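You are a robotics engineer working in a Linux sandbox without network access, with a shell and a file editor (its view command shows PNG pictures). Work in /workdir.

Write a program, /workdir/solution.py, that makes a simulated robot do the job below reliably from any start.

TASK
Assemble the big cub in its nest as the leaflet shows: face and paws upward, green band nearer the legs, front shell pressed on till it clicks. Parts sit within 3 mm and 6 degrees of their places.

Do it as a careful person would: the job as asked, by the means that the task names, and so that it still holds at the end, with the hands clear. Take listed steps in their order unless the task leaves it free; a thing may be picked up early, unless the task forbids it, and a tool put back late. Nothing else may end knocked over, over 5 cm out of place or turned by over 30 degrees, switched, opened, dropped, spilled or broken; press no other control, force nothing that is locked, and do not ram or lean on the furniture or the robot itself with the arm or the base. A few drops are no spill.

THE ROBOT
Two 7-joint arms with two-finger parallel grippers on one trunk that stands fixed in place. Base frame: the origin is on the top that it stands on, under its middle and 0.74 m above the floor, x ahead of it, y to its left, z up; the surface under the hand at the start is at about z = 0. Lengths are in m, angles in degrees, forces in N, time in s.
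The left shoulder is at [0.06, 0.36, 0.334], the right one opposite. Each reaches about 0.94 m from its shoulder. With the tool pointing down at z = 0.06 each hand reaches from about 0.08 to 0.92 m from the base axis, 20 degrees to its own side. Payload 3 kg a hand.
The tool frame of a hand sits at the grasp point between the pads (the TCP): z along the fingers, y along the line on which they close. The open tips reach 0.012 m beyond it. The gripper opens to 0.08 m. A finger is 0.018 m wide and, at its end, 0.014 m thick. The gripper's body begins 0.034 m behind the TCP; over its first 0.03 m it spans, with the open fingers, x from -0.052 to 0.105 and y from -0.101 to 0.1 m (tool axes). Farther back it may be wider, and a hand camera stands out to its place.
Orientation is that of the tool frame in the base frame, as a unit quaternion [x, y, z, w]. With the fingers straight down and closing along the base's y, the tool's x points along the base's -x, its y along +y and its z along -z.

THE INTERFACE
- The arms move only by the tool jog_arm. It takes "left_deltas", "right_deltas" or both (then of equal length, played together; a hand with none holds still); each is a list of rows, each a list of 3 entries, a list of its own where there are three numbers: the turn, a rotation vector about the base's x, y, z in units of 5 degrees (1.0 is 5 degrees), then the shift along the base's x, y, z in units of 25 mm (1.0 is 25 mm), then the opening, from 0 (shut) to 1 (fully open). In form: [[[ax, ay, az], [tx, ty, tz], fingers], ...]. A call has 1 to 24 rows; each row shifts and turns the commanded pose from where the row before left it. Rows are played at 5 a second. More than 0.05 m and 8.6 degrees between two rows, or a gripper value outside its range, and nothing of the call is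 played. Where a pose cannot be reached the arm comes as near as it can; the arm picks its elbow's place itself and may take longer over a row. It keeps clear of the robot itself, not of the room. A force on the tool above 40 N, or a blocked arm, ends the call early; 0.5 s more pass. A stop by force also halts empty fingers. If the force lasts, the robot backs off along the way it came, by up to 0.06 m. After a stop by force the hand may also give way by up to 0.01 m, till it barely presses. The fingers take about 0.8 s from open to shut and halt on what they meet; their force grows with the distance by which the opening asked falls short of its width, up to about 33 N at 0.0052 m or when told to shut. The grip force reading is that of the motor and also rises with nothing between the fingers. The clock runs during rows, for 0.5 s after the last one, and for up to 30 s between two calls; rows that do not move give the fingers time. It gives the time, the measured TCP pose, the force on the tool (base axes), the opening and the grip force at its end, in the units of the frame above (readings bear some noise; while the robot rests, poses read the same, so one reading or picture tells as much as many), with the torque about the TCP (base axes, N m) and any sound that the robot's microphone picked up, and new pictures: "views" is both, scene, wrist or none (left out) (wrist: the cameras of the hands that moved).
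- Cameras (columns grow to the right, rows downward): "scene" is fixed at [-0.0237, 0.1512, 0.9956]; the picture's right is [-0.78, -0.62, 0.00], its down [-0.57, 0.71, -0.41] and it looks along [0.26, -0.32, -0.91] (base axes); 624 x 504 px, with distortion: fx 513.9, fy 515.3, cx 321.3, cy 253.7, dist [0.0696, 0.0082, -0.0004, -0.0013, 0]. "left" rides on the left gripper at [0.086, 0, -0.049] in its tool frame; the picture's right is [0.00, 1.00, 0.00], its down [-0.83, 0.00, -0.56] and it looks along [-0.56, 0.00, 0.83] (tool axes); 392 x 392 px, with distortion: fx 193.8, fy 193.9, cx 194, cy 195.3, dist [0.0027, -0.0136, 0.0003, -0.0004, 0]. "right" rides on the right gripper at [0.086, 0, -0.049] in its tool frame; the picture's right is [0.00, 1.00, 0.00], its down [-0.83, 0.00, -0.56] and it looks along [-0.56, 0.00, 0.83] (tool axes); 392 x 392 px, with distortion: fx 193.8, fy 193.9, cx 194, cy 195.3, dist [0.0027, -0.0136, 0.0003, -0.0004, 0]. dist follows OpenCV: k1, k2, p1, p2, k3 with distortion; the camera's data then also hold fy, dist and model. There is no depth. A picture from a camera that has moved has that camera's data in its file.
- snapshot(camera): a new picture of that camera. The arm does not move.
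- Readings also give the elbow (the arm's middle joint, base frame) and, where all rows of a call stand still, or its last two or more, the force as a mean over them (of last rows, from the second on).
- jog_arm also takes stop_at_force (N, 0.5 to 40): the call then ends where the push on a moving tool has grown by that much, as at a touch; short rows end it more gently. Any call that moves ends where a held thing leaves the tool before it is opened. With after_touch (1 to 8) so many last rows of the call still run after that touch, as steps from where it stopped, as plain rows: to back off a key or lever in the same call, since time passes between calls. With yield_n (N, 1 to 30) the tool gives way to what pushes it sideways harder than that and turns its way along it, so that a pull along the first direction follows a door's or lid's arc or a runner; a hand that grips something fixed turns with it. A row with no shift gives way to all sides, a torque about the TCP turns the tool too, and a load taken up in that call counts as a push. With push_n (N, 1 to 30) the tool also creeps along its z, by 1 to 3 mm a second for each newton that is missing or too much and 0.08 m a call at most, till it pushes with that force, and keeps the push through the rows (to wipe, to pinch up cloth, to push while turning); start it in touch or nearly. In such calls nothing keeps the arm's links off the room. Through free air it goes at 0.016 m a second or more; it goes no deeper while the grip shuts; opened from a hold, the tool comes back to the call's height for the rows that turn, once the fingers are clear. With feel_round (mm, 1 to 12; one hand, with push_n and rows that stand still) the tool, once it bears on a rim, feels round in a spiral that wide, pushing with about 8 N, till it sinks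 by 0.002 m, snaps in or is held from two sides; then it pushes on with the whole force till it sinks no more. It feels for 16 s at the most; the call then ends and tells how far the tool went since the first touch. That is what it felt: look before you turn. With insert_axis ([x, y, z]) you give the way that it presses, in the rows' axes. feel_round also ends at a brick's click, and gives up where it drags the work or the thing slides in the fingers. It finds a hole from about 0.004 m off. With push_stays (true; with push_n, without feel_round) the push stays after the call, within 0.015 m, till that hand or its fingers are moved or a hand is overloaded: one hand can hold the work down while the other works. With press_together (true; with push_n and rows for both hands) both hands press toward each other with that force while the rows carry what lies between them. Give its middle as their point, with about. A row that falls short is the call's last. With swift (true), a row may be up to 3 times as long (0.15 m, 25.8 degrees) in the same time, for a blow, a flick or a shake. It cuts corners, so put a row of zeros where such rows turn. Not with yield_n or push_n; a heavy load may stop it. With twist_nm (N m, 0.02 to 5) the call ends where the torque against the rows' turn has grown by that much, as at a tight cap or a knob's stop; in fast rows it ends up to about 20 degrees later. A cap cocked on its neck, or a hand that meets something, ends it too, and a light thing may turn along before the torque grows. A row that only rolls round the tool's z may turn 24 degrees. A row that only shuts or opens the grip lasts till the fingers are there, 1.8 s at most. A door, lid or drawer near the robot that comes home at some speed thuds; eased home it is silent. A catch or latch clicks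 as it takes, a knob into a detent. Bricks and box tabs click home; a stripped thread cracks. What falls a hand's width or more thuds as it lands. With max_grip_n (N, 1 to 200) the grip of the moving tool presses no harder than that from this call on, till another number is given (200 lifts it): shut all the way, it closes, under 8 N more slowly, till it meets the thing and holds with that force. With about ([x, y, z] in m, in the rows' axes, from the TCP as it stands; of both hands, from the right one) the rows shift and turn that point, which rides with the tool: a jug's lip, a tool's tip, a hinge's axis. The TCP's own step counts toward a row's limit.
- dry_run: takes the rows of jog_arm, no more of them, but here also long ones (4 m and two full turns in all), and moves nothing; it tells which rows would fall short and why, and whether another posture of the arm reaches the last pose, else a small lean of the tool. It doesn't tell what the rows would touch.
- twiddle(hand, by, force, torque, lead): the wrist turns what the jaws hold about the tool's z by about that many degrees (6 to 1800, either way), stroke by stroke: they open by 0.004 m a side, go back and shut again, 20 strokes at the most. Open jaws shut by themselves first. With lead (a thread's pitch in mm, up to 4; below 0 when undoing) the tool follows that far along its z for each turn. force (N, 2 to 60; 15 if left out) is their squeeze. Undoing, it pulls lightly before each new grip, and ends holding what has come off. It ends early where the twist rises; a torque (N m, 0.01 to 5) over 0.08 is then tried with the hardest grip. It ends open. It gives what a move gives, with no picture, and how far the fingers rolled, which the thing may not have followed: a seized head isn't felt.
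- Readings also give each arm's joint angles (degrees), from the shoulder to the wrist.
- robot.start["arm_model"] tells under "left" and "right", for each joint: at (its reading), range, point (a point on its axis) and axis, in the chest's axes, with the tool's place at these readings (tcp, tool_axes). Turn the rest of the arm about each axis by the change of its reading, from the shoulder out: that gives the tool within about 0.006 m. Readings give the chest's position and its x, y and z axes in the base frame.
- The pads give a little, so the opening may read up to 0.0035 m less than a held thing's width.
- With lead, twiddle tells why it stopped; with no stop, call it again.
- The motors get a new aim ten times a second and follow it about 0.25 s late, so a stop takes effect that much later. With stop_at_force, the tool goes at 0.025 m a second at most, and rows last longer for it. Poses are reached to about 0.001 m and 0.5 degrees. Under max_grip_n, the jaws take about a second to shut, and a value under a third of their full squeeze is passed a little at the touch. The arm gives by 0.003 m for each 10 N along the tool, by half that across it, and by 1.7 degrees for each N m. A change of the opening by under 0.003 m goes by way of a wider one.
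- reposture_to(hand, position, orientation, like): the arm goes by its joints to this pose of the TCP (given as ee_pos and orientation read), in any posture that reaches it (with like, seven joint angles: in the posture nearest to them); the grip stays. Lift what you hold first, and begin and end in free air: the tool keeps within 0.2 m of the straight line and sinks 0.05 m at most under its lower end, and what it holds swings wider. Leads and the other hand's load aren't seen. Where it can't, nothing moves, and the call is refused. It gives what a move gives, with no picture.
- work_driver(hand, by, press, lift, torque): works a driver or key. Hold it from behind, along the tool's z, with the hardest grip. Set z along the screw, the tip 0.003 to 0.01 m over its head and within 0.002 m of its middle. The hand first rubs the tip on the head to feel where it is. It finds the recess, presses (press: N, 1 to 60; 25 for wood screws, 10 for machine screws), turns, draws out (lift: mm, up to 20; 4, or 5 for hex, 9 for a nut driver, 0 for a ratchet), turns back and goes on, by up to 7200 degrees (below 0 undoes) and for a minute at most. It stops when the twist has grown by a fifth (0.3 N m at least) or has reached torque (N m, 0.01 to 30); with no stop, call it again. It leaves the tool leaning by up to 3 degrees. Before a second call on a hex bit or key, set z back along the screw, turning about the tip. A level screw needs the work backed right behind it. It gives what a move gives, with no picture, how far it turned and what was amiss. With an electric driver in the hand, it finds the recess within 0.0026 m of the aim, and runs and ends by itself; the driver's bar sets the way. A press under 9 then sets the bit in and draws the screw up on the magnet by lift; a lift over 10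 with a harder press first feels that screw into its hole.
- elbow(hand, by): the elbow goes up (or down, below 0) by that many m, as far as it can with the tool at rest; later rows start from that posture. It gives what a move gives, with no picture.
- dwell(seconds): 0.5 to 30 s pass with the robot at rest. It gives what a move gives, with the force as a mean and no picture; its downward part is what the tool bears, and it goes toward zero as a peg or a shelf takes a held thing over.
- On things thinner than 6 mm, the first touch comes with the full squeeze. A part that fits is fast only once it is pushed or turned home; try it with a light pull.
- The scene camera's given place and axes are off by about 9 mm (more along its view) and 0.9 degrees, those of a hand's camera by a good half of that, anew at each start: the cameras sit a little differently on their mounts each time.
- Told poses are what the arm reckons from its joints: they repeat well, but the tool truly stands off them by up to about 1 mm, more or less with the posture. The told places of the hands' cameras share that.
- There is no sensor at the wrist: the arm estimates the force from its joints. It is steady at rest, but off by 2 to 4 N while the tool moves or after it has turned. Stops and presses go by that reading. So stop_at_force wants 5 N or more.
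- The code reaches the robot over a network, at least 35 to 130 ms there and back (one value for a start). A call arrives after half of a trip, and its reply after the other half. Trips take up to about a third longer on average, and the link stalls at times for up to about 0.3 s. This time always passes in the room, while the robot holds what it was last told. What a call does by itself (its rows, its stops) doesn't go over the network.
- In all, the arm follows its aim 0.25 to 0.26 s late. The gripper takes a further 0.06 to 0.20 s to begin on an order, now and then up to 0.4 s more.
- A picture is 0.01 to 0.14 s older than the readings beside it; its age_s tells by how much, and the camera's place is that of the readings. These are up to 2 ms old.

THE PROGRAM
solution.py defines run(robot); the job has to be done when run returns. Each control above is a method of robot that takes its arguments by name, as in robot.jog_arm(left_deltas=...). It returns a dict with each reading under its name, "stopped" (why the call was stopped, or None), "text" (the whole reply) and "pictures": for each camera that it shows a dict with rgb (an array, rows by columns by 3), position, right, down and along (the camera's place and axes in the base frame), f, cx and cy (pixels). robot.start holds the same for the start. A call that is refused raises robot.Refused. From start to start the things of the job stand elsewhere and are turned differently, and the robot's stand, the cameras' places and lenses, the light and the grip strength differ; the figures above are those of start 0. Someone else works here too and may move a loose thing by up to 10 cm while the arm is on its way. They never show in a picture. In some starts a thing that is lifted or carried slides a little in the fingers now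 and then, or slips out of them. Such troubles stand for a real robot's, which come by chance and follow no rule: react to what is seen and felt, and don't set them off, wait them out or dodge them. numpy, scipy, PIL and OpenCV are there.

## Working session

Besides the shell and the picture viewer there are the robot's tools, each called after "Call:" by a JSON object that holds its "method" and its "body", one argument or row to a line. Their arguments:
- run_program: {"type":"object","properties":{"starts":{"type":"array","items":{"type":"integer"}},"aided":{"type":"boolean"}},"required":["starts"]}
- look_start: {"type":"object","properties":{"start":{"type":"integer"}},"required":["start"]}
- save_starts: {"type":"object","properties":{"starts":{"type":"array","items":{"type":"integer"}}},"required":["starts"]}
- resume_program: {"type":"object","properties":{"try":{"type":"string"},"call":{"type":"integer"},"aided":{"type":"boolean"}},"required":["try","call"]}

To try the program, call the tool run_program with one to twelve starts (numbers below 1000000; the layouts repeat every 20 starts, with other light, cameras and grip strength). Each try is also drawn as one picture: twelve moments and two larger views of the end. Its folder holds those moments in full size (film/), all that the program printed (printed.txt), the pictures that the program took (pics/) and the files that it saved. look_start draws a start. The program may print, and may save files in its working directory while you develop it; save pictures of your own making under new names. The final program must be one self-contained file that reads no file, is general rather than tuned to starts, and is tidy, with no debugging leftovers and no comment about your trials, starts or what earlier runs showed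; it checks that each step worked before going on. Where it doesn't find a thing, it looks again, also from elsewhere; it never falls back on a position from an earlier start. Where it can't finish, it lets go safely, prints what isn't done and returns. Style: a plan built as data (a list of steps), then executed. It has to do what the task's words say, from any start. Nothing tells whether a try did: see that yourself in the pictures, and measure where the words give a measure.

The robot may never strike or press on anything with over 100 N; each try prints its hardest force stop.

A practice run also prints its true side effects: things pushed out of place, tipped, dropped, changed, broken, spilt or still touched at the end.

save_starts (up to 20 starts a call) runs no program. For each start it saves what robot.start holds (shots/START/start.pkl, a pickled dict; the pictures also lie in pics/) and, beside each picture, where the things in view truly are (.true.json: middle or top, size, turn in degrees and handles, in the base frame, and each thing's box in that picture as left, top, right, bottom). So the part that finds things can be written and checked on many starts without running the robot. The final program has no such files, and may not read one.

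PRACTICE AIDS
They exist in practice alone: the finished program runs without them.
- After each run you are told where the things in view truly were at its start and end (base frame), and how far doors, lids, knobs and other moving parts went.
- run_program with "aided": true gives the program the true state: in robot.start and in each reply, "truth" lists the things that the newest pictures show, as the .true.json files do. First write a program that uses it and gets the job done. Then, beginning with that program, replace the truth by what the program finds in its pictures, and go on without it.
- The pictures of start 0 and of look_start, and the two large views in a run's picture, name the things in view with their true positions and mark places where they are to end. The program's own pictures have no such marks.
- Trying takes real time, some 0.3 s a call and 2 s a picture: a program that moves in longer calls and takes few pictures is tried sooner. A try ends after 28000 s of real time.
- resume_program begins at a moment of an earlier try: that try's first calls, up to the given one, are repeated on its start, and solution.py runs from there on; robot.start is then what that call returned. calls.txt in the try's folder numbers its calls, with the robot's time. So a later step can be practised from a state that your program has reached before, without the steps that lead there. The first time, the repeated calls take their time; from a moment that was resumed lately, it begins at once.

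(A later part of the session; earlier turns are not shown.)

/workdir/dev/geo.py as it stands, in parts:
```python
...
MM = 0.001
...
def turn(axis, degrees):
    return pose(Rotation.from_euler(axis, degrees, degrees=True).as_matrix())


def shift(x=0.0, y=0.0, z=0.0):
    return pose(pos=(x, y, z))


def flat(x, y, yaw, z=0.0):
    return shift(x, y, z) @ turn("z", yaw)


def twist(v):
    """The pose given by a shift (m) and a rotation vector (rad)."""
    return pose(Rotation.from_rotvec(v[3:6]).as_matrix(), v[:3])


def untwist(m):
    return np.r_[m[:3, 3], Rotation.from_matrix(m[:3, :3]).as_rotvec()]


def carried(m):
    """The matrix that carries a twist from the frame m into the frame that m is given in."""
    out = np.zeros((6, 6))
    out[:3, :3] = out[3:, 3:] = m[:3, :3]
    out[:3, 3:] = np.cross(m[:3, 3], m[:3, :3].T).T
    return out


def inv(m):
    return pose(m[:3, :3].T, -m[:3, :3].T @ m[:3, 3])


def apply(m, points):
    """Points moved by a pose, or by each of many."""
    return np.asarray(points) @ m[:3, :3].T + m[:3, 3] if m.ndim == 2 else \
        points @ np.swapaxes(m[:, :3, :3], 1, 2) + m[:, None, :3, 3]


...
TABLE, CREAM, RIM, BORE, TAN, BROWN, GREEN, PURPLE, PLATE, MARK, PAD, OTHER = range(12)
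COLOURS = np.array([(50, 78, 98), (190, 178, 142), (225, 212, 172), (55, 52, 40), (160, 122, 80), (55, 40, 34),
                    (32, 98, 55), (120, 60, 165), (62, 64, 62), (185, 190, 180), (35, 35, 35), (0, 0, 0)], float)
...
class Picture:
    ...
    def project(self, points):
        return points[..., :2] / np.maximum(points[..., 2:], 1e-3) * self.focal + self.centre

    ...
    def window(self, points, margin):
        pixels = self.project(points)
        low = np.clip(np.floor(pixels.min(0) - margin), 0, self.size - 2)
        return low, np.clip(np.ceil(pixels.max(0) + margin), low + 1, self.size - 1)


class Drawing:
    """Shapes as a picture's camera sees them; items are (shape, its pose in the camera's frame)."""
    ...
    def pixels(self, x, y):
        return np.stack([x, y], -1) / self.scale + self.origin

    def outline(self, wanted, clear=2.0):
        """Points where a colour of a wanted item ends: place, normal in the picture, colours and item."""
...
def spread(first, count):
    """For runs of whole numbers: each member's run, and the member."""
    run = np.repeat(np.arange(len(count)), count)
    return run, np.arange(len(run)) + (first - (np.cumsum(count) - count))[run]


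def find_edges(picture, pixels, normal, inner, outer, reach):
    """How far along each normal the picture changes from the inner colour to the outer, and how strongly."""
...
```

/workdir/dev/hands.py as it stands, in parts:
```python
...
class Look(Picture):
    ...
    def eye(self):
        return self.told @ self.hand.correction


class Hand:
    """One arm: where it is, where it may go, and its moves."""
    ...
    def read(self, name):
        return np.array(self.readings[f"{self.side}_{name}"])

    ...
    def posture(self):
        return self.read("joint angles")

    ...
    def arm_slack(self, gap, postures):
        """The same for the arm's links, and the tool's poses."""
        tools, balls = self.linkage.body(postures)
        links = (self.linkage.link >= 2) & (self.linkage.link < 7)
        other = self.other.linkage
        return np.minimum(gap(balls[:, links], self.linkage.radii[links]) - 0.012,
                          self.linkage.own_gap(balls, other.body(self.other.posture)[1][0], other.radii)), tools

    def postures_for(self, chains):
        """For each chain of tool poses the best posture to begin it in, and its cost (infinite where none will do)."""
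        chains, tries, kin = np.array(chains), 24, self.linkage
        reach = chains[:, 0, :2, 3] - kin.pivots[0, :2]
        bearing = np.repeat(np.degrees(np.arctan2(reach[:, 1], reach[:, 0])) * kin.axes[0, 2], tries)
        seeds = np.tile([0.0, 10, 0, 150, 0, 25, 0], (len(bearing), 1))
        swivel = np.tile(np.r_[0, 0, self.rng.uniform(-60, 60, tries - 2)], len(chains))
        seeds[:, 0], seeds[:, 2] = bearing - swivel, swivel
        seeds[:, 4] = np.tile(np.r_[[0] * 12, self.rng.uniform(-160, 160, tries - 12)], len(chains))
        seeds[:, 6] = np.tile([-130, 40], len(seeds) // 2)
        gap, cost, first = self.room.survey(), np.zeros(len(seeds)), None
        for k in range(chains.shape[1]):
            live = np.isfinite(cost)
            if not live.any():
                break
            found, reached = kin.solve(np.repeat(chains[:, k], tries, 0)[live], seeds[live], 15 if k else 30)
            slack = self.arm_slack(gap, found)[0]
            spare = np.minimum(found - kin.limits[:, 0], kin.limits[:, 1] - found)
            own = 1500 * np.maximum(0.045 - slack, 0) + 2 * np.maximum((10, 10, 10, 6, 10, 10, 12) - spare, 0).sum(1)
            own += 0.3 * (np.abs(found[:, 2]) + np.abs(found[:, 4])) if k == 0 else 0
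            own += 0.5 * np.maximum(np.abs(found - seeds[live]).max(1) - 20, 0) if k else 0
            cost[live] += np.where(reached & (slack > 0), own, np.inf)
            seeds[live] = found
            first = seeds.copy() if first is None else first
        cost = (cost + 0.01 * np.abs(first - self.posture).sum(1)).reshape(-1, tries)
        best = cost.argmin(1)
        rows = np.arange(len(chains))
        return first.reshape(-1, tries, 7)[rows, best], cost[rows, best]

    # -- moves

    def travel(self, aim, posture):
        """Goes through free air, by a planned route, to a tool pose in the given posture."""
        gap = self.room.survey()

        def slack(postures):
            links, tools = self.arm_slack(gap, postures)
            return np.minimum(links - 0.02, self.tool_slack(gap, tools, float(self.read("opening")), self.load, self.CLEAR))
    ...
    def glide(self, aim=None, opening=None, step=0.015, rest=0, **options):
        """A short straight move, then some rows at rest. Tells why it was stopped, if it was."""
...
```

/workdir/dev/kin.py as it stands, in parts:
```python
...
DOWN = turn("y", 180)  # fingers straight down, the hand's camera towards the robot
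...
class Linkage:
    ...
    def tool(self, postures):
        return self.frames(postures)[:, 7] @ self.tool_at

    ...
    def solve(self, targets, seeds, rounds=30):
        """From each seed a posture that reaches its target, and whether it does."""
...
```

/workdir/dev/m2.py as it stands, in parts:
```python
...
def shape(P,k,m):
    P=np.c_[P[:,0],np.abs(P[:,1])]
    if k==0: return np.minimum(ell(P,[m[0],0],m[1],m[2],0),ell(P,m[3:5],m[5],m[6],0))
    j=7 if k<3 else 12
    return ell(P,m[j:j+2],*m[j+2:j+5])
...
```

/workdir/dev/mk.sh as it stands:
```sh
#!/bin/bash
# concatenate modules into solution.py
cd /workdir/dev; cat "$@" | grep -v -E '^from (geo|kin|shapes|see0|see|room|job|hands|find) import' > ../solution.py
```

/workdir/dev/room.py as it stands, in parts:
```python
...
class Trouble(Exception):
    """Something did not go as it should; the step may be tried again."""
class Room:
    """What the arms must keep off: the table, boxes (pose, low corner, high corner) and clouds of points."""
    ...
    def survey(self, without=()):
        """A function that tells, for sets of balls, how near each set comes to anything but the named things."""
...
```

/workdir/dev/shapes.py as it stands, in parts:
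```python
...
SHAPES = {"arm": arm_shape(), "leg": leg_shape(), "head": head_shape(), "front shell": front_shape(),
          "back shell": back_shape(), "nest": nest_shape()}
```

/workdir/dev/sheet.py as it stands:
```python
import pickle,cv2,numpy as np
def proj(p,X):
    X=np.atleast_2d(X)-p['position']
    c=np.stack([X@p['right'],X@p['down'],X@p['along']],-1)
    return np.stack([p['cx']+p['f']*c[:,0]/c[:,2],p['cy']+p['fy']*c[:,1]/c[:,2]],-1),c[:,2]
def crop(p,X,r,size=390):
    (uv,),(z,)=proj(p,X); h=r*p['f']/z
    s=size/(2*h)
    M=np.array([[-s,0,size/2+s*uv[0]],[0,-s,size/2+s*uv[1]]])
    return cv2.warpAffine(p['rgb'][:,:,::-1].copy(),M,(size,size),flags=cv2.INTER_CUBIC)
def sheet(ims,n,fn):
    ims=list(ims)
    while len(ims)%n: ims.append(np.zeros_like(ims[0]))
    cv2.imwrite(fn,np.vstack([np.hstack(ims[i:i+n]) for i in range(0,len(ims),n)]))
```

```bash
cd /workdir/dev; python3 - <<'E'
s=open('hands.py').read()
a=s.index('    def postures_for'); b=s.index('    # -- moves')
s=s[:a]+'''    def follow(self, gap, chains, seeds):
        """For chains of tool poses, each begun near its seed: the first posture, its cost and the least slack."""
        kin, cost, least, first = self.linkage, 0, 1, None
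        for k in range(chains.shape[1]):
            found, reached = kin.solve(chains[:, k], seeds, 12 if k else 25)
            slack = np.where(reached, self.arm_slack(gap, found)[0], -1)
            spare = np.minimum(found - kin.limits[:, 0], kin.limits[:, 1] - found)
            own = 1500 * np.maximum(0.045 - slack, 0) + 2 * np.maximum((10, 10, 10, 6, 10, 10, 12) - spare, 0).sum(1)
            own += np.maximum(np.abs(found - seeds).max(1) - 20, 0) if k else 0
            cost, least = cost + own / chains.shape[1], np.minimum(least, slack)
            seeds, first = found, found if first is None else first
        return first, cost + 0.2 * np.abs(first[:, [2, 4]]).sum(1) + 0.01 * np.abs(first - self.posture).sum(1), least

    def postures_for(self, chains):
        """For each chain of tool poses the best posture to begin it in, and its cost (infinite where none will do)."""
        chains, tries, kin, gap = np.array(chains), 24, self.linkage, self.room.survey()
        reach = chains[:, 0, :2, 3] - kin.pivots[0, :2]
        seeds = np.tile([0.0, 10, 0, 150, 0, 25, 0], (len(chains), tries, 1))
        seeds[..., 2] = np.r_[0, 0, self.rng.uniform(-80, 80, tries - 2)]
        seeds[..., 0] = np.degrees(np.arctan2(reach[:, 1:], reach[:, :1])) * kin.axes[0, 2] - seeds[..., 2]
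        seeds[..., 4] = np.r_[[0] * 14, self.rng.uniform(-160, 160, tries - 14)]
        seeds[..., 6] = np.tile([-130, 40], tries // 2)
        rows = np.arange(len(chains))[:, None]
        for scatter in (20, 8, 0):
            first, cost, least = self.follow(gap, np.repeat(chains, tries, 0), seeds.reshape(-1, 7))
            first, cost = first.reshape(-1, tries, 7), (cost + 1000 * (least <= 0)).reshape(-1, tries)
            best = np.argsort(cost, 1)[:, :4]
            seeds = np.tile(first[rows, best], (1, tries // 4, 1))
            seeds[:, 4:] += self.rng.normal(0, scatter, seeds[:, 4:].shape)
        return seeds[:, 0], np.where(cost.min(1) < 1000, cost.min(1), np.inf)

'''+s[b:]
open('hands.py','w').write(s)
E
python3 t1.py | grep -v '  rep'
cat > see.py <<'E'
from hands import *


# ---------------------------------------------------------------- fitting shapes to pictures

TRUST = np.ones((OTHER + 1, OTHER + 1))  # how much an edge between two colours counts
for pair, trust in (((BORE, TABLE), 0), ((BORE, PLATE), 0), ((BORE, MARK), 0), ((PLATE, TABLE), 0), ((CREAM, MARK), 0),
                    ((RIM, MARK), 0), ((RIM, CREAM), 0.3), ((PURPLE, CREAM), 0.3), ((PURPLE, TABLE), 0.3)):
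    TRUST[pair] = TRUST[pair[::-1]] = trust
JITTER = np.diag([0.15 * MM] * 3 + [0.0007] * 3 + [0.08]) ** 2  # of one picture: shift, turn and bloom (pixels)


def spreads(along, across, up, roll, pitch, yaw):
    """How far a guess may be off in its own frame, given in mm and degrees."""
    return np.r_[np.array([along, across, up]) * MM, np.radians([roll, pitch, yaw])]


def compare(look, shape, place, others, reach):
    """Normal equations for the twist, in the camera's frame, that lays a shape's outline on the picture's edges.

    Also gives how much of the outline is to be seen and how much of it lies on an edge, in pixels."""
    view = inv(look.eye)
    items = [(s, view @ m) for s, m in [(shape, place), *others, *look.fingers]]
    edge = Drawing(look, items, look.window(apply(items[0][1], shape.points), 8), 3).outline([0], 1.5)
    trust = TRUST[edge["inner"], edge["outer"]]
    if not trust.any():
        return np.zeros((6, 6)), np.zeros(6), np.zeros(2)
    at, inner, outer, normal = (edge[k][trust > 0] for k in ("place", "inner", "outer", "normal"))
    offset, strength = find_edges(look, look.project(at), normal, inner, outer, reach)
    bloom = np.sign(COLOURS[inner].sum(1) - COLOURS[outer].sum(1))
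    normal = normal * look.focal
    slope = np.c_[normal, -(normal * at[:, :2]).sum(1) / at[:, 2]] / at[:, 2:]
    jacobian, error, trust = np.c_[slope, np.cross(at, slope), bloom], offset - 0.12 * bloom, trust[trust > 0]
    weight = trust * np.clip(strength / 15, 0, 1) / (1 + (error / (0.2 * reach)) ** 2) / 0.36
    normals = jacobian.T @ (jacobian * weight[:, None])
    soften = np.linalg.inv(np.eye(7) + normals @ JITTER)
    return ((soften @ normals)[:6, :6], (soften @ jacobian.T @ (weight * error))[:6],
            np.array([trust.sum(), trust @ ((np.abs(error) < 0.8) & (strength > 4))]))


class Fit:
    """The pose in which a shape best explains some pictures."""

    def __init__(self, looks, shape, guess, spread, others=(), reaches=(6, 4, 3, 2, 2, 1.5)):
        self.place, prior = guess, np.diag(np.asarray(spread) ** -2.0)
        for reach in reaches:
            normals, pull, counts = prior.copy(), -prior @ untwist(inv(guess) @ self.place), 0
            for look in looks:
                a, b, count = compare(look, shape, self.place, others, reach)
                carry = carried(inv(look.eye) @ self.place)
                normals, pull, counts = normals + carry.T @ a @ carry, pull + carry.T @ b, counts + count
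            self.place = self.place @ twist(np.linalg.solve(normals, pull))
        self.spread = np.sqrt(np.diag(np.linalg.inv(normals)))
        self.seen, self.match = counts[0], counts[1] / (counts[0] + 10)


def calibrate(hand, looks, nest, others=(), reaches=(12, 9, 6, 4, 3, 2, 1.5)):
    """Finds, from pictures of the nest, both how the hand's camera truly sits and where the nest is."""
    prior = np.diag(np.r_[spreads(5, 5, 5, 0.8, 0.8, 0.8), spreads(20, 20, 0.01, 0.01, 0.01, 10)] ** -2.0)
    guess = nest
    for reach in reaches:
        normals, pull, counts = prior.copy(), -prior @ np.r_[untwist(hand.correction), untwist(inv(guess) @ nest)], 0
        for look in looks:
            a, b, count = compare(look, SHAPES["nest"], nest, others, reach)
            carry = np.c_[-np.eye(6), carried(inv(look.eye) @ nest)]
            normals, pull, counts = normals + carry.T @ a @ carry, pull + carry.T @ b, counts + count
        step = np.linalg.solve(normals, pull)
        hand.correction, nest = hand.correction @ twist(step[:6]), nest @ twist(step[6:])
    return nest, counts[1] / (counts[0] + 10)
E
cat > dbg.py <<'E'
import pickle
np.set_printoptions(suppress=True,linewidth=170)
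def fmt(X): return f"{(X[:3,3]*1000).round(2)} {Rotation.from_matrix(X[:3,:3]).as_euler('ZYX',degrees=True).round(2)}"
LOG=[]
def say(h,tag):
    l=h.readings; print(tag,h.side,'t',l['time'],fmt(h.tool@DOWN),'err',((h.tool-h.aim)[:3,3]*1000).round(1),'F',h.read('ft_force'),'M',h.read('moment'),'op',h.read('opening'),h.read('finger_force'),'q',h.posture.round(),[x for x in l['text'].split('\n') if 'sound' in x or 'click' in x or 'top' in x],flush=True)
def look(h,tag):
    k=h.look(); p=dict(h.readings['pictures'][h.side]); p.update(tag=tag,side=h.side,opening=float(h.read('opening')),H=h.correction.copy(),truth=h.readings.get('truth')); LOG.append(p)
    pickle.dump(LOG,open('log.pkl','wb')); return k
def go(h,*chain):
    q,c=h.postures_for([chain])
    if not np.isfinite(c[0]): raise Trouble('no posture')
    h.travel(chain[0],q[0])
def setup(robot,n=6):
    now=dict(robot.start)
    if 'arm_model' not in robot.start: robot.start=pickle.load(open(f'/workdir/shots/{n}/start.pkl','rb'))
    else: robot.start=pickle.load(open(f'/workdir/shots/{n}/start.pkl','rb'))
    room=Room(); L,R=[Hand(robot,s,now,room) for s in('left','right')]; L.other,R.other=R,L
    del room.boxes['tall things']; room.boxes['not seen yet']=(np.eye(4),(0.66,-2,-1),(2,2,2))
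    room.boxes['leaflet']=(flat(0.512,0.069,-8)@shift(-0.0965)@turn('y',32),(0,-0.21,0),(0.1,0.21,0.315))
    return room,L,R
def park(h): go(h,flat(0.33,0.36*h.sign,0,0.5)@DOWN)
E
cat > e7.py <<'E'
NEST=flat(0.2409,0.03062,-0.208)@shift(-0.001)
def run(robot):
    room,L,R=setup(robot)
    room.clouds['nest']=apply(NEST,SHAPES['nest'].cloud); room.boxes['nest']=(NEST,(-0.072,-0.075,-1),(0.092,0.075,0.0183))
    park(R)
    for h in(L,R):
        ks=[]
        for yaw,x,y,z in((0,0.025,0,0.09),(-80,0.025,0,0.09),(-170,0.02,0,0.1),(80,0.025,0,0.09),(0,0.06,0.04,0.15)):
            go(h,NEST@turn('z',yaw)@shift(x,y,z)@turn('y',10)@DOWN); h.glide(rest=2); ks.append(look(h,'nest'))
        N,m=calibrate(h,ks,NEST); print(h.side,'calib',fmt(h.correction),fmt(N),m); print(repr(untwist(h.correction)))
        h.glide(opening=0)
        for tag,x,y,z in(('table',0,-0.125*h.sign,0),('top',-0.02,-0.055*h.sign,0.0183),('pocket',0,0,0.009)):
            go(h,NEST@shift(x,y,0.05)@DOWN); h.glide(NEST@shift(x,y,z+0.018)@DOWN,rest=3); say(h,tag+' above')
            for dz in (0.014,0.012,0.011,0.010,0.009):
                h.glide(NEST@shift(x,y,z+dz)@DOWN,rest=3); say(h,tag)
            h.glide(NEST@shift(x,y,0.05)@DOWN)
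        h.glide(opening=0.08)
        if h is L: park(h)
    h=R
    X=flat(0.2194,0.19717,-14.72); G=shift(-0.003,0,0.0235)@DOWN; S=SHAPES['back shell']
    go(h,X@shift(z=0.03)@G,X@G); h.glide(opening=0.064,rest=2); k=look(h,'back hover'); say(h,'hover')
    f=Fit([k],S,X,spreads(3,3,0.1,0.1,0.1,5)); X=f.place; print(fmt(X),f.match,f.seen)
    h.glide(X@G,rest=2); say(h,'at back'); look(h,'back at')
    h.glide(opening=0,max_grip_n=20); say(h,'shut'); h.glide(rest=3); say(h,'shut'); look(h,'back shut')
    h.glide(X@shift(z=0.03)@G,rest=3); say(h,'lifted'); k=look(h,'back lifted')
    f=Fit([k],S,k.tool@inv(G),spreads(3,3,2,2,3,3)); G=inv(f.place)@k.tool; print('in hand',fmt(G@DOWN),f.spread.round(4),f.match,f.seen)
    goal=N@shift(z=0.0092); h.load=apply(inv(G),S.sketch)
    go(h,goal@shift(z=0.02)@G); h.glide(rest=2); say(h,'over'); look(h,'back over')
    for dz in (0.012,0.008,0.005,0.003,0.002,0.001,0,-0.001,-0.002):
        h.glide(goal@shift(z=dz)@G,rest=2); say(h,f'down {dz}')
        if h.read('ft_force')[2]>6: break
    look(h,'back down')
    h.glide(opening=0.06,rest=2); say(h,'open'); look(h,'back open'); h.load=h.load[:0]
    h.glide(goal@shift(z=0.04)@G); h.glide(opening=0.08,rest=2); ks=[look(h,'back placed')]
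    for yaw in (-80,-160):
        go(h,goal@turn('z',yaw)@shift(0.01,0,0.06)@DOWN); h.glide(rest=2); ks.append(look(h,'back placed'))
    f=Fit(ks,S,goal,spreads(3,3,3,2,2,3),[(SHAPES['nest'],N)]); print('placed',fmt(inv(N)@f.place),f.spread.round(4),f.match)
E
./mk.sh geo.py kin.py shapes.py room.py hands.py see.py dbg.py e7.py
```

```text
left 0.24 0.03 0 [[ 60.  13.   1. 159.  -1.   9.  62.]] [3.5591075] 0.03861522674560547
0.06707882881164551
left 0.24 0.03 70 [[ 98.  16. -28. 157.  38.  12. 104.]] [14.75189904] 0.02647995948791504
0.026966571807861328
left 0.24 0.03 150 [[  61.   13.    0.  159.   -0.    8. -149.]] [3.66621693] 0.03671860694885254
0.029091358184814453
left 0.167 -0.136 43 [[  13.   50.   60.  129.  -68.   45. -195.]] [29.85637488] 0.0441896915435791
0.19115281105041504
left 0.22 0.196 -14 [[  57.   15.  -21.  156. -152.  -11. -184.]] [39.15561238] 0.05540275573730469
0.32485485076904297
left 0.22 0.0 -14 [[ 66.  14.   0. 156.   0.  10.  52.]] [4.41964197] 0.03527069091796875
0.03099989891052246
left 0.0 -0.194 94 [[  71.   33.   23.  123.  -27.   29. -151.]] [inf] 0.0476834774017334
3.5762786865234375e-06
right 0.093 0.162 56 [[150.  53. -61. 126.  69.  48. -14.]] [59.73436993] 0.043950796127319336
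found no clear route for the arm
3.7135181427001953
```

Call:
{"method": "run_program", "body": {
  "starts": [6],
  "aided": true
}}

```text
start 6: the program ran to its end; ended at 168 s after 122 calls; force stops 0; side effects: none; picture: runs/010_start6/film.png
truly, at the start (base frame, m): back shell middle [0.22, 0.196, 0.014], turned -104.0 degrees; big cub arm middle [0.265, -0.2, 0.009], turned 63.0 degrees; big cub arm middle [0.093, 0.162, 0.009], turned -34.0 degrees; big cub leg middle [0.167, -0.136, 0.014], turned -47.0 degrees; big cub leg middle [0.422, -0.199, 0.014], turned 76.0 degrees; big cub head middle [0.351, 0.338, 0.018], turned -83.0 degrees; front shell middle [0.332, 0.187, 0.009], turned -105.0 degrees; big cub leaflet middle [0.512, 0.069, 0.133], turned -98.0 degrees
truly, at the end (base frame, m): back shell middle [0.24, 0.03, 0.024], turned -90.0 degrees; big cub arm middle [0.265, -0.2, 0.009], turned 63.0 degrees; big cub arm middle [0.093, 0.162, 0.009], turned -34.0 degrees; big cub leg middle [0.167, -0.136, 0.014], turned -47.0 degrees; big cub leg middle [0.422, -0.199, 0.014], turned 76.0 degrees; big cub head middle [0.351, 0.338, 0.018], turned -83.0 degrees; front shell middle [0.332, 0.187, 0.009], turned -105.0 degrees; big cub leaflet middle [0.512, 0.069, 0.133], turned -98.0 degrees
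2.  -2. 120.   1.  28.  88.] []
[218.28 196.66   0.  ] [-14.69  -0.02  -0.01] 0.7724358974358974 364.40000000000003
at back right t 135.2 [215.4 197.7  23.7] [-14.7   -0.24  -0.08] err [0.  0.3 0.2] F [0.4 0.8 1.4] M [-0.15  0.04  0.06] op 0.0636 0.0 q [ 76.  36.  -1. 119.   1.  26.  88.] []
shut right t 136.7 [215.4 197.8  23.8] [-14.7   -0.24  -0.08] err [0.  0.4 0.3] F [0.4 0.8 1.4] M [-0.15  0.05  0.05] op 0.0491 18.4 q [ 76.  36.  -1. 119.   1.  26.  88.] []
shut right t 138.1 [215.4 197.8  23.8] [-14.7   -0.24  -0.08] err [0.  0.4 0.3] F [0.4 0.8 1.6] M [-0.14  0.06  0.06] op 0.0491 17.9 q [ 76.  36.  -1. 119.   1.  26.  88.] []
lifted right t 139.9 [215.4 197.6  53.4] [-14.7   -0.24  -0.08] err [ 0.   0.2 -0.1] F [ 0.7 -0.7  0.3] M [ 0.   -0.08 -0.09] op 0.0491 17.9 q [ 76.  32.  -2. 120.   1.  28.  88.] []
in hand [-2.45 -0.33 24.01] [ 0.33 -0.63 -0.29] [0.0003 0.0002 0.0002 0.0033 0.0022 0.0041] 0.5103346456692913 396.4
over right t 143.5 [238.   29.8  53.1] [ 0.23 -0.69 -0.35] err [ 0.6  0.1 -0.1] F [ 0.3 -0.7  0.7] M [0.05 0.01 0.03] op 0.0491 15.5 q [ 68.  17.  -2. 150.  -0.  14.  66.] []
down 0.012 right t 144.8 [237.9  30.1  45. ] [ 0.23 -0.69 -0.46] err [ 0.5  0.4 -0.2] F [ 0.4 -1.3  1.4] M [0.13 0.01 0.04] op 0.0491 15.6 q [ 68.  18.  -2. 149.  -0.  13.  66.] []
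down 0.008 right t 145.9 [237.7  30.   41.2] [ 0.23 -0.69 -0.35] err [ 0.3  0.3 -0. ] F [ 0.6 -0.4  1. ] M [ 0.05 -0.01  0.08] op 0.0491 15.2 q [ 68.  19.  -2. 149.  -0.  12.  66.] []
down 0.005 right t 147.1 [237.9  30.   38.6] [ 0.23 -0.57 -0.46] err [0.5 0.3 0.4] F [-0.5 -0.3  1.1] M [ 0.1  -0.07  0.09] op 0.0491 15.2 q [ 68.  19.  -2. 149.  -0.  12.  66.] []
down 0.003 right t 148.3 [237.1  30.4  37.1] [ 0.35 -0.69 -0.35] err [-0.3  0.7  0.9] F [-2.2  0.7  2.7] M [ 0.08 -0.14  0.11] op 0.0491 15.1 q [ 68.  20.  -2. 149.  -0.  12.  66.] []
down 0.002 right t 149.4 [236.9  30.5  36.6] [ 0.35 -0.69 -0.23] err [-0.5  0.8  1.4] F [-3.1  0.7  5.2] M [ 0.15 -0.07  0.12] op 0.0491 15.7 q [ 68.  20.  -2. 149.  -0.  11.  66.] []
down 0.001 right t 150.6 [236.9  30.5  36.6] [ 0.23 -0.69 -0.23] err [-0.5  0.8  2.4] F [-2.8  0.2  6.5] M [ 0.18 -0.06  0.13] op 0.0491 15.2 q [ 68.  20.  -2. 149.  -0.  11.  66.] []
open right t 152.5 [236.9  30.4  36.6] [ 0.23 -0.57 -0.46] err [-0.5  0.7  2.4] F [ 0.7 -0.2  0.4] M [ 0.14 -0.03  0.13] op 0.0605 0.1 q [ 68.  20.  -2. 149.  -0.  12.  66.] []
placed [ 0.22 -0.05  9.91] [0.37 0.01 0.19] [0.0001 0.0001 0.0001 0.0025 0.0023 0.0029] 0.7751099086912411
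```

```bash
cd /workdir; head -48 runs/010_start6/printed.txt | cut -c1-200; cd dev; python3 - <<'E'
import pickle,cv2
from sheet import *
L=pickle.load(open('../runs/010_start6/log.pkl','rb'))
sheet([cv2.flip(p['rgb'][:,:,::-1].copy(),-1) for p in L[5:]],5,'../v/a.png')
E
```

```text
left calib [ 2.04  4.21 -1.29] [-0.08  0.48  0.02] [239.75  30.68  -0.  ] [0.22 0.   0.  ] 0.9968934451693072
array([ 0.0020391 ,  0.00420605, -0.00129007,  0.00031752,  0.00841127, -0.00139939])
table above left t 34.0 [239.2 -94.5  18. ] [-0.34  0.12  0.23] err [-0.2 -0.1  0. ] F [-1.3  0.1 -0.3] M [-0.01 -0.01 -0.01] op 0.0 21.8 q [ 69.  28.  -0. 137.   0.  15.  68.] []
table left t 35.4 [239.7 -94.6  14. ] [-0.34  0.12  0.23] err [ 0.3 -0.2  0. ] F [-0.8  1.9  0.2] M [-0.29 -0.02  0.18] op 0.0 22.0 q [ 69.  29.  -0. 136.   0.  15.  68.] []
table left t 36.8 [239.6 -94.8  12.4] [-0.34  0.12  0.23] err [ 0.2 -0.4  0.4] F [-1.3  1.3  1.6] M [-0.1   0.01  0.23] op 0.0 21.8 q [ 69.  29.  -0. 136.   0.  15.  68.] []
table left t 38.1 [239.6 -94.8  12.3] [-0.34  0.12  0.23] err [ 0.2 -0.4  1.3] F [-1.7  1.9  3.4] M [-0.1   0.05  0.21] op 0.0 22.1 q [ 69.  29.  -0. 136.   0.  15.  68.] []
table left t 39.5 [239.6 -94.8  12.3] [-0.34  0.    0.11] err [ 0.2 -0.4  2.3] F [-1.9  3.   6. ] M [-0.08  0.04  0.22] op 0.0 21.6 q [ 69.  29.  -0. 136.   0.  15.  68.] []
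table left t 40.8 [239.6 -94.8  12.3] [-0.34  0.    0.11] err [ 0.2 -0.4  3.3] F [-2.5  4.1  8.7] M [-0.09  0.03  0.21] op 0.0 22.2 q [ 69.  29.  -0. 136.   0.  15.  68.] []
top above left t 44.5 [219.8 -24.4  36.2] [-0.34  0.    0.11] err [ 0.1 -0.1 -0.1] F [-2.2  0.5  2.9] M [-0.03 -0.19  0.2 ] op 0.0 21.7 q [ 68.  19.  -0. 151.   0.  10.  67.] []
top left t 45.9 [219.7 -24.3  32.7] [-0.34  0.    0.11] err [-0.   0.   0.4] F [-1.3  0.9  2.3] M [-0.13 -0.08  0.11] op 0.0 21.7 q [ 68.  19.  -0. 151.   0.  10.  67.] []
top left t 47.3 [219.6 -24.3  30.5] [-0.34  0.    0.11] err [-0.1  0.   0.2] F [-1.4  0.5  1.7] M [-0.08  0.    0.17] op 0.0 22.1 q [ 68.  20.  -0. 151.   0.   9.  67.] []
top left t 48.6 [219.7 -24.4  30.3] [-0.34  0.    0.11] err [-0.  -0.1  1. ] F [-1.1  0.6  4.5] M [-0.1   0.03  0.17] op 0.0 22.0 q [ 68.  20.  -0. 151.   0.   9.  67.] []
top left t 50.0 [219.7 -24.4  30.3] [-0.34  0.    0.11] err [-0.  -0.1  2. ] F [-1.6  1.9  8. ] M [-0.1   0.04  0.16] op 0.0 21.6 q [ 68.  20.  -0. 151.   0.   9.  67.] []
top left t 51.4 [219.7 -24.4  30.3] [-0.34 -0.    0.  ] err [-0.  -0.1  3. ] F [-2.1  2.9 11. ] M [-0.07  0.05  0.19] op 0.0 21.9 q [ 68.  20.  -0. 151.   0.   9.  67.] []
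pocket above left t 54.9 [239.6  30.6  26.5] [-0.34  0.    0.11] err [-0.3 -0.  -0.5] F [-1.1  0.3  0.1] M [-0.08  0.03  0.14] op 0.0 22.1 q [ 62.  18.  -0. 158.   1.   5.  61.] []
pocket left t 56.2 [239.6  30.6  23.4] [-0.34  0.    0.11] err [-0.3 -0.   0.4] F [-1.2  0.2  0. ] M [-0.07  0.03  0.23] op 0.0 22.1 q [ 62.  18.  -0. 158.   1.   4.  61.] []
pocket left t 57.6 [239.6  30.2  22.4] [-0.34 -0.    0.  ] err [-0.3 -0.4  1.4] F [-1.5  1.   3.3] M [-0.07  0.1   0.32] op 0.0 22.0 q [ 62.  19.  -0. 158.   1.   4.  61.] []
pocket left t 59.0 [239.6  30.2  22.4] [-0.34 -0.    0.  ] err [-0.3 -0.4  2.4] F [-1.9  2.   5.5] M [-0.07  0.11  0.27] op 0.0 22.3 q [ 62.  19.  -0. 157.   1.   4.  61.] []
pocket left t 60.3 [239.6  30.2  22.4] [-0.34 -0.    0.  ] err [-0.3 -0.4  3.4] F [-2.5  2.8  8.3] M [-0.05  0.12  0.3 ] op 0.0 21.4 q [ 62.  19.  -0. 157.   1.   4.  61.] []
pocket left t 61.7 [239.6  30.2  22.4] [-0.34 -0.    0.  ] err [-0.3 -0.4  4.4] F [-2.9  3.6 11.5] M [-0.02  0.12  0.27] op 0.0 22.1 q [ 62.  19.  -0. 157.   1.   4.  61.] []
right calib [ 6.77 -4.4   1.12] [ 0.28  0.1  -0.27] [239.85  30.01   0.  ] [-0.05 -0.    0.  ] 0.9965560425798372
array([ 0.00677306, -0.00440433,  0.00112226, -0.00469593,  0.00174421,  0.00497133])
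table above right t 99.1 [240.  155.   18.2] [-0.11 -0.11 -0.11] err [-0.4 -0.6  0.2] F [-0.9 -0.2  0.4] M [ 0.05 -0.18  0.04] op 0.0 21.6 q [ 71.  33.  -0. 126.  -0.  21.  71.] []
table right t 100.5 [240.  155.1  14.7] [-0.11 -0.11 -0.11] err [-0.4 -0.5  0.7] F [ 0.  -0.1  0.1] M [ 0.06 -0.08  0.08] op 0.0 22.3 q [ 71.  34.  -0. 125.  -0.  21.  71.] []
table right t 101.9 [240.  155.1  13. ] [-0.11 -0.11 -0.11] err [-0.4 -0.5  1. ] F [ 0.2 -0.5 -0.1] M [ 0.06 -0.02  0.06] op 0.0 21.4 q [ 71.  34.  -0. 125.  -0.  21.  71.] []
table right t 103.2 [240.  155.1  13. ] [-0.11 -0.11  0.  ] err [-0.4 -0.5  2. ] F [-0.1 -1.2  2. ] M [0.08 0.   0.05] op 0.0 21.5 q [ 71.  34.   0. 125.  -0.  21.  71.] []
table right t 104.6 [240.  155.1  13. ] [-0.11  0.    0.  ] err [-0.4 -0.5  3. ] F [-0.4 -2.5  4.7] M [0.06 0.02 0.04] op 0.0 21.9 q [ 71.  34.   0. 125.  -0.  21.  71.] []
table right t 106.0 [240.  155.1  13. ] [-0.11  0.    0.  ] err [-0.4 -0.5  4. ] F [-0.7 -3.7  7.2] M [0.07 0.03 0.04] op 0.0 22.2 q [ 71.  34.   0. 125.  -0.  21.  71.] []
top above right t 109.8 [220.4  84.9  36.9] [-0.11 -0.11 -0.11] err [ 0.3 -0.8  0.6] F [0.3 0.  1.2] M [0.04 0.07 0.01] op 0.0 22.1 q [ 67.  24.   2. 141.  -4.  16.  73.] []
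top right t 111.2 [220.3  84.9  32.4] [-0.11 -0.11 -0.11] err [ 0.2 -0.8  0.1] F [ 0.3 -0.3  1. ] M [0.04 0.07 0.03] op 0.0 22.2 q [ 67.  24.   2. 141.  -4.  15.  73.] []
top right t 112.6 [220.6  84.9  30.7] [-0.11 -0.11 -0.11] err [ 0.5 -0.8  0.4] F [0.5 0.1 0.5] M [-0.03  0.07  0.03] op 0.0 21.8 q [ 67.  24.   2. 140.  -4.  15.  73.] []
top right t 113.9 [220.6  85.   30.5] [-0.11 -0.11  0.  ] err [ 0.5 -0.7  1.2] F [ 0.2 -0.6  3. ] M [-0.01  0.09  0.04] op 0.0 21.8 q [ 67.  24.   2. 140.  -4.  15.  73.] []
top right t 115.3 [220.6  85.   30.5] [-0.11 -0.11  0.  ] err [ 0.5 -0.7  2.2] F [-0.1 -1.9  6.2] M [0.   0.12 0.05] op 0.0 22.0 q [ 67.  24.   2. 140.  -4.  15.  73.] []
top right t 116.6 [220.6  85.   30.5] [-0.11  0.    0.  ] err [ 0.5 -0.7  3.2] F [-0.6 -3.   8.9] M [-0.01  0.12  0.05] op 0.0 21.9 q [ 67.  24.   2. 140.  -4.  15.  73.] []
pocket above right t 120.9 [240.2  30.4  27.2] [-0.11 -0.11 -0.11] err [ 0.3 -0.2  0.2] F [ 0.3 -0.2  1.5] M [-0.12 -0.01  0.2 ] op 0.0 21.5 q [ 65.  22.   0. 148.  -1.  10.  66.] []
pocket right t 122.3 [240.3  30.6  22.8] [-0.11 -0.11 -0.11] err [ 0.4 -0.  -0.2] F [ 0.4 -0.1  1.4] M [-0.07 -0.05  0.17] op 0.0 21.7 q [ 65.  22.   0. 148.  -1.  10.  66.] []
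pocket right t 123.7 [240.3  30.7  22.6] [-0.11  0.    0.  ] err [0.4 0.1 1.6] F [-0.6 -1.7  7.1] M [-0.09  0.    0.18] op 0.0 21.9 q [ 65.  22.   0. 148.  -1.  10.  66.] []
pocket right t 125.0 [240.3  30.7  22.6] [-0.11  0.    0.  ] err [0.4 0.1 2.6] F [-0.8 -1.7  7.3] M [-0.09  0.01  0.16] op 0.0 21.8 q [ 65.  22.   0. 148.  -1.  10.  66.] []
pocket right t 126.4 [240.3  30.7  22.6] [-0.11  0.    0.  ] err [0.4 0.1 3.6] F [-1.1 -2.6  9.9] M [-0.09  0.01  0.16] op 0.0 21.7 q [ 65.  22.   0. 148.  -1.  10.  66.] []
pocket right t 127.8 [240.3  30.7  22.6] [-0.11  0.    0.  ] err [0.4 0.1 4.6] F [-1.6 -3.6 12.8] M [-0.09  0.02  0.17] op 0.0 21.5 q [ 65.  22.   0. 148.  -1.  10.  66.] []
hover right t 133.5 [216.2 198.7  53.7] [-14.7   -0.24  -0.08] err [-0.3  0.8  0.2] F [-0.4  0.8 -0.1] M [-0.08 -0.03 -0.02] op 0.0636 0.0 q [ 76.  32.  -2. 120.   1.  28.  88.] []
[218.28 196.66   0.  ] [-14.69  -0.02  -0.01] 0.7724358974358974 364.40000000000003
at back right t 135.2 [215.4 197.7  23.7] [-14.7   -0.24  -0.08] err [0.  0.3 0.2] F [0.4 0.8 1.4] M [-0.15  0.04  0.06] op 0.0636 0.0 q [ 76.  36.  -1. 119.   1.  26.  88.] []
shut right t 136.7 [215.4 197.8  23.8] [-14.7   -0.24  -0.08] err [0.  0.4 0.3] F [0.4 0.8 1.4] M [-0.15  0.05  0.05] op 0.0491 18.4 q [ 76.  36.  -1. 119.   1.  26.  88.] []
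shut right t 138.1 [215.4 197.8  23.8] [-14.7   -0.24  -0.08] err [0.  0.4 0.3] F [0.4 0.8 1.6] M [-0.14  0.06  0.06] op 0.0491 17.9 q [ 76.  36.  -1. 119.   1.  26.  88.] []
lifted right t 139.9 [215.4 197.6  53.4] [-14.7   -0.24  -0.08] err [ 0.   0.2 -0.1] F [ 0.7 -0.7  0.3] M [ 0.   -0.08 -0.09] op 0.0491 17.9 q [ 76.  32.  -2. 120.   1.  28.  88.] []
in hand [-2.45 -0.33 24.01] [ 0.33 -0.63 -0.29] [0.0003 0.0002 0.0002 0.0033 0.0022 0.0041] 0.5103346456692913 396.4
over right t 143.5 [238.   29.8  53.1] [ 0.23 -0.69 -0.35] err [ 0.6  0.1 -0.1] F [ 0.3 -0.7  0.7] M [0.05 0.01 0.03] op 0.0491 15.5 q [ 68.  17.  -2. 150.  -0.  14.  66.] []
```

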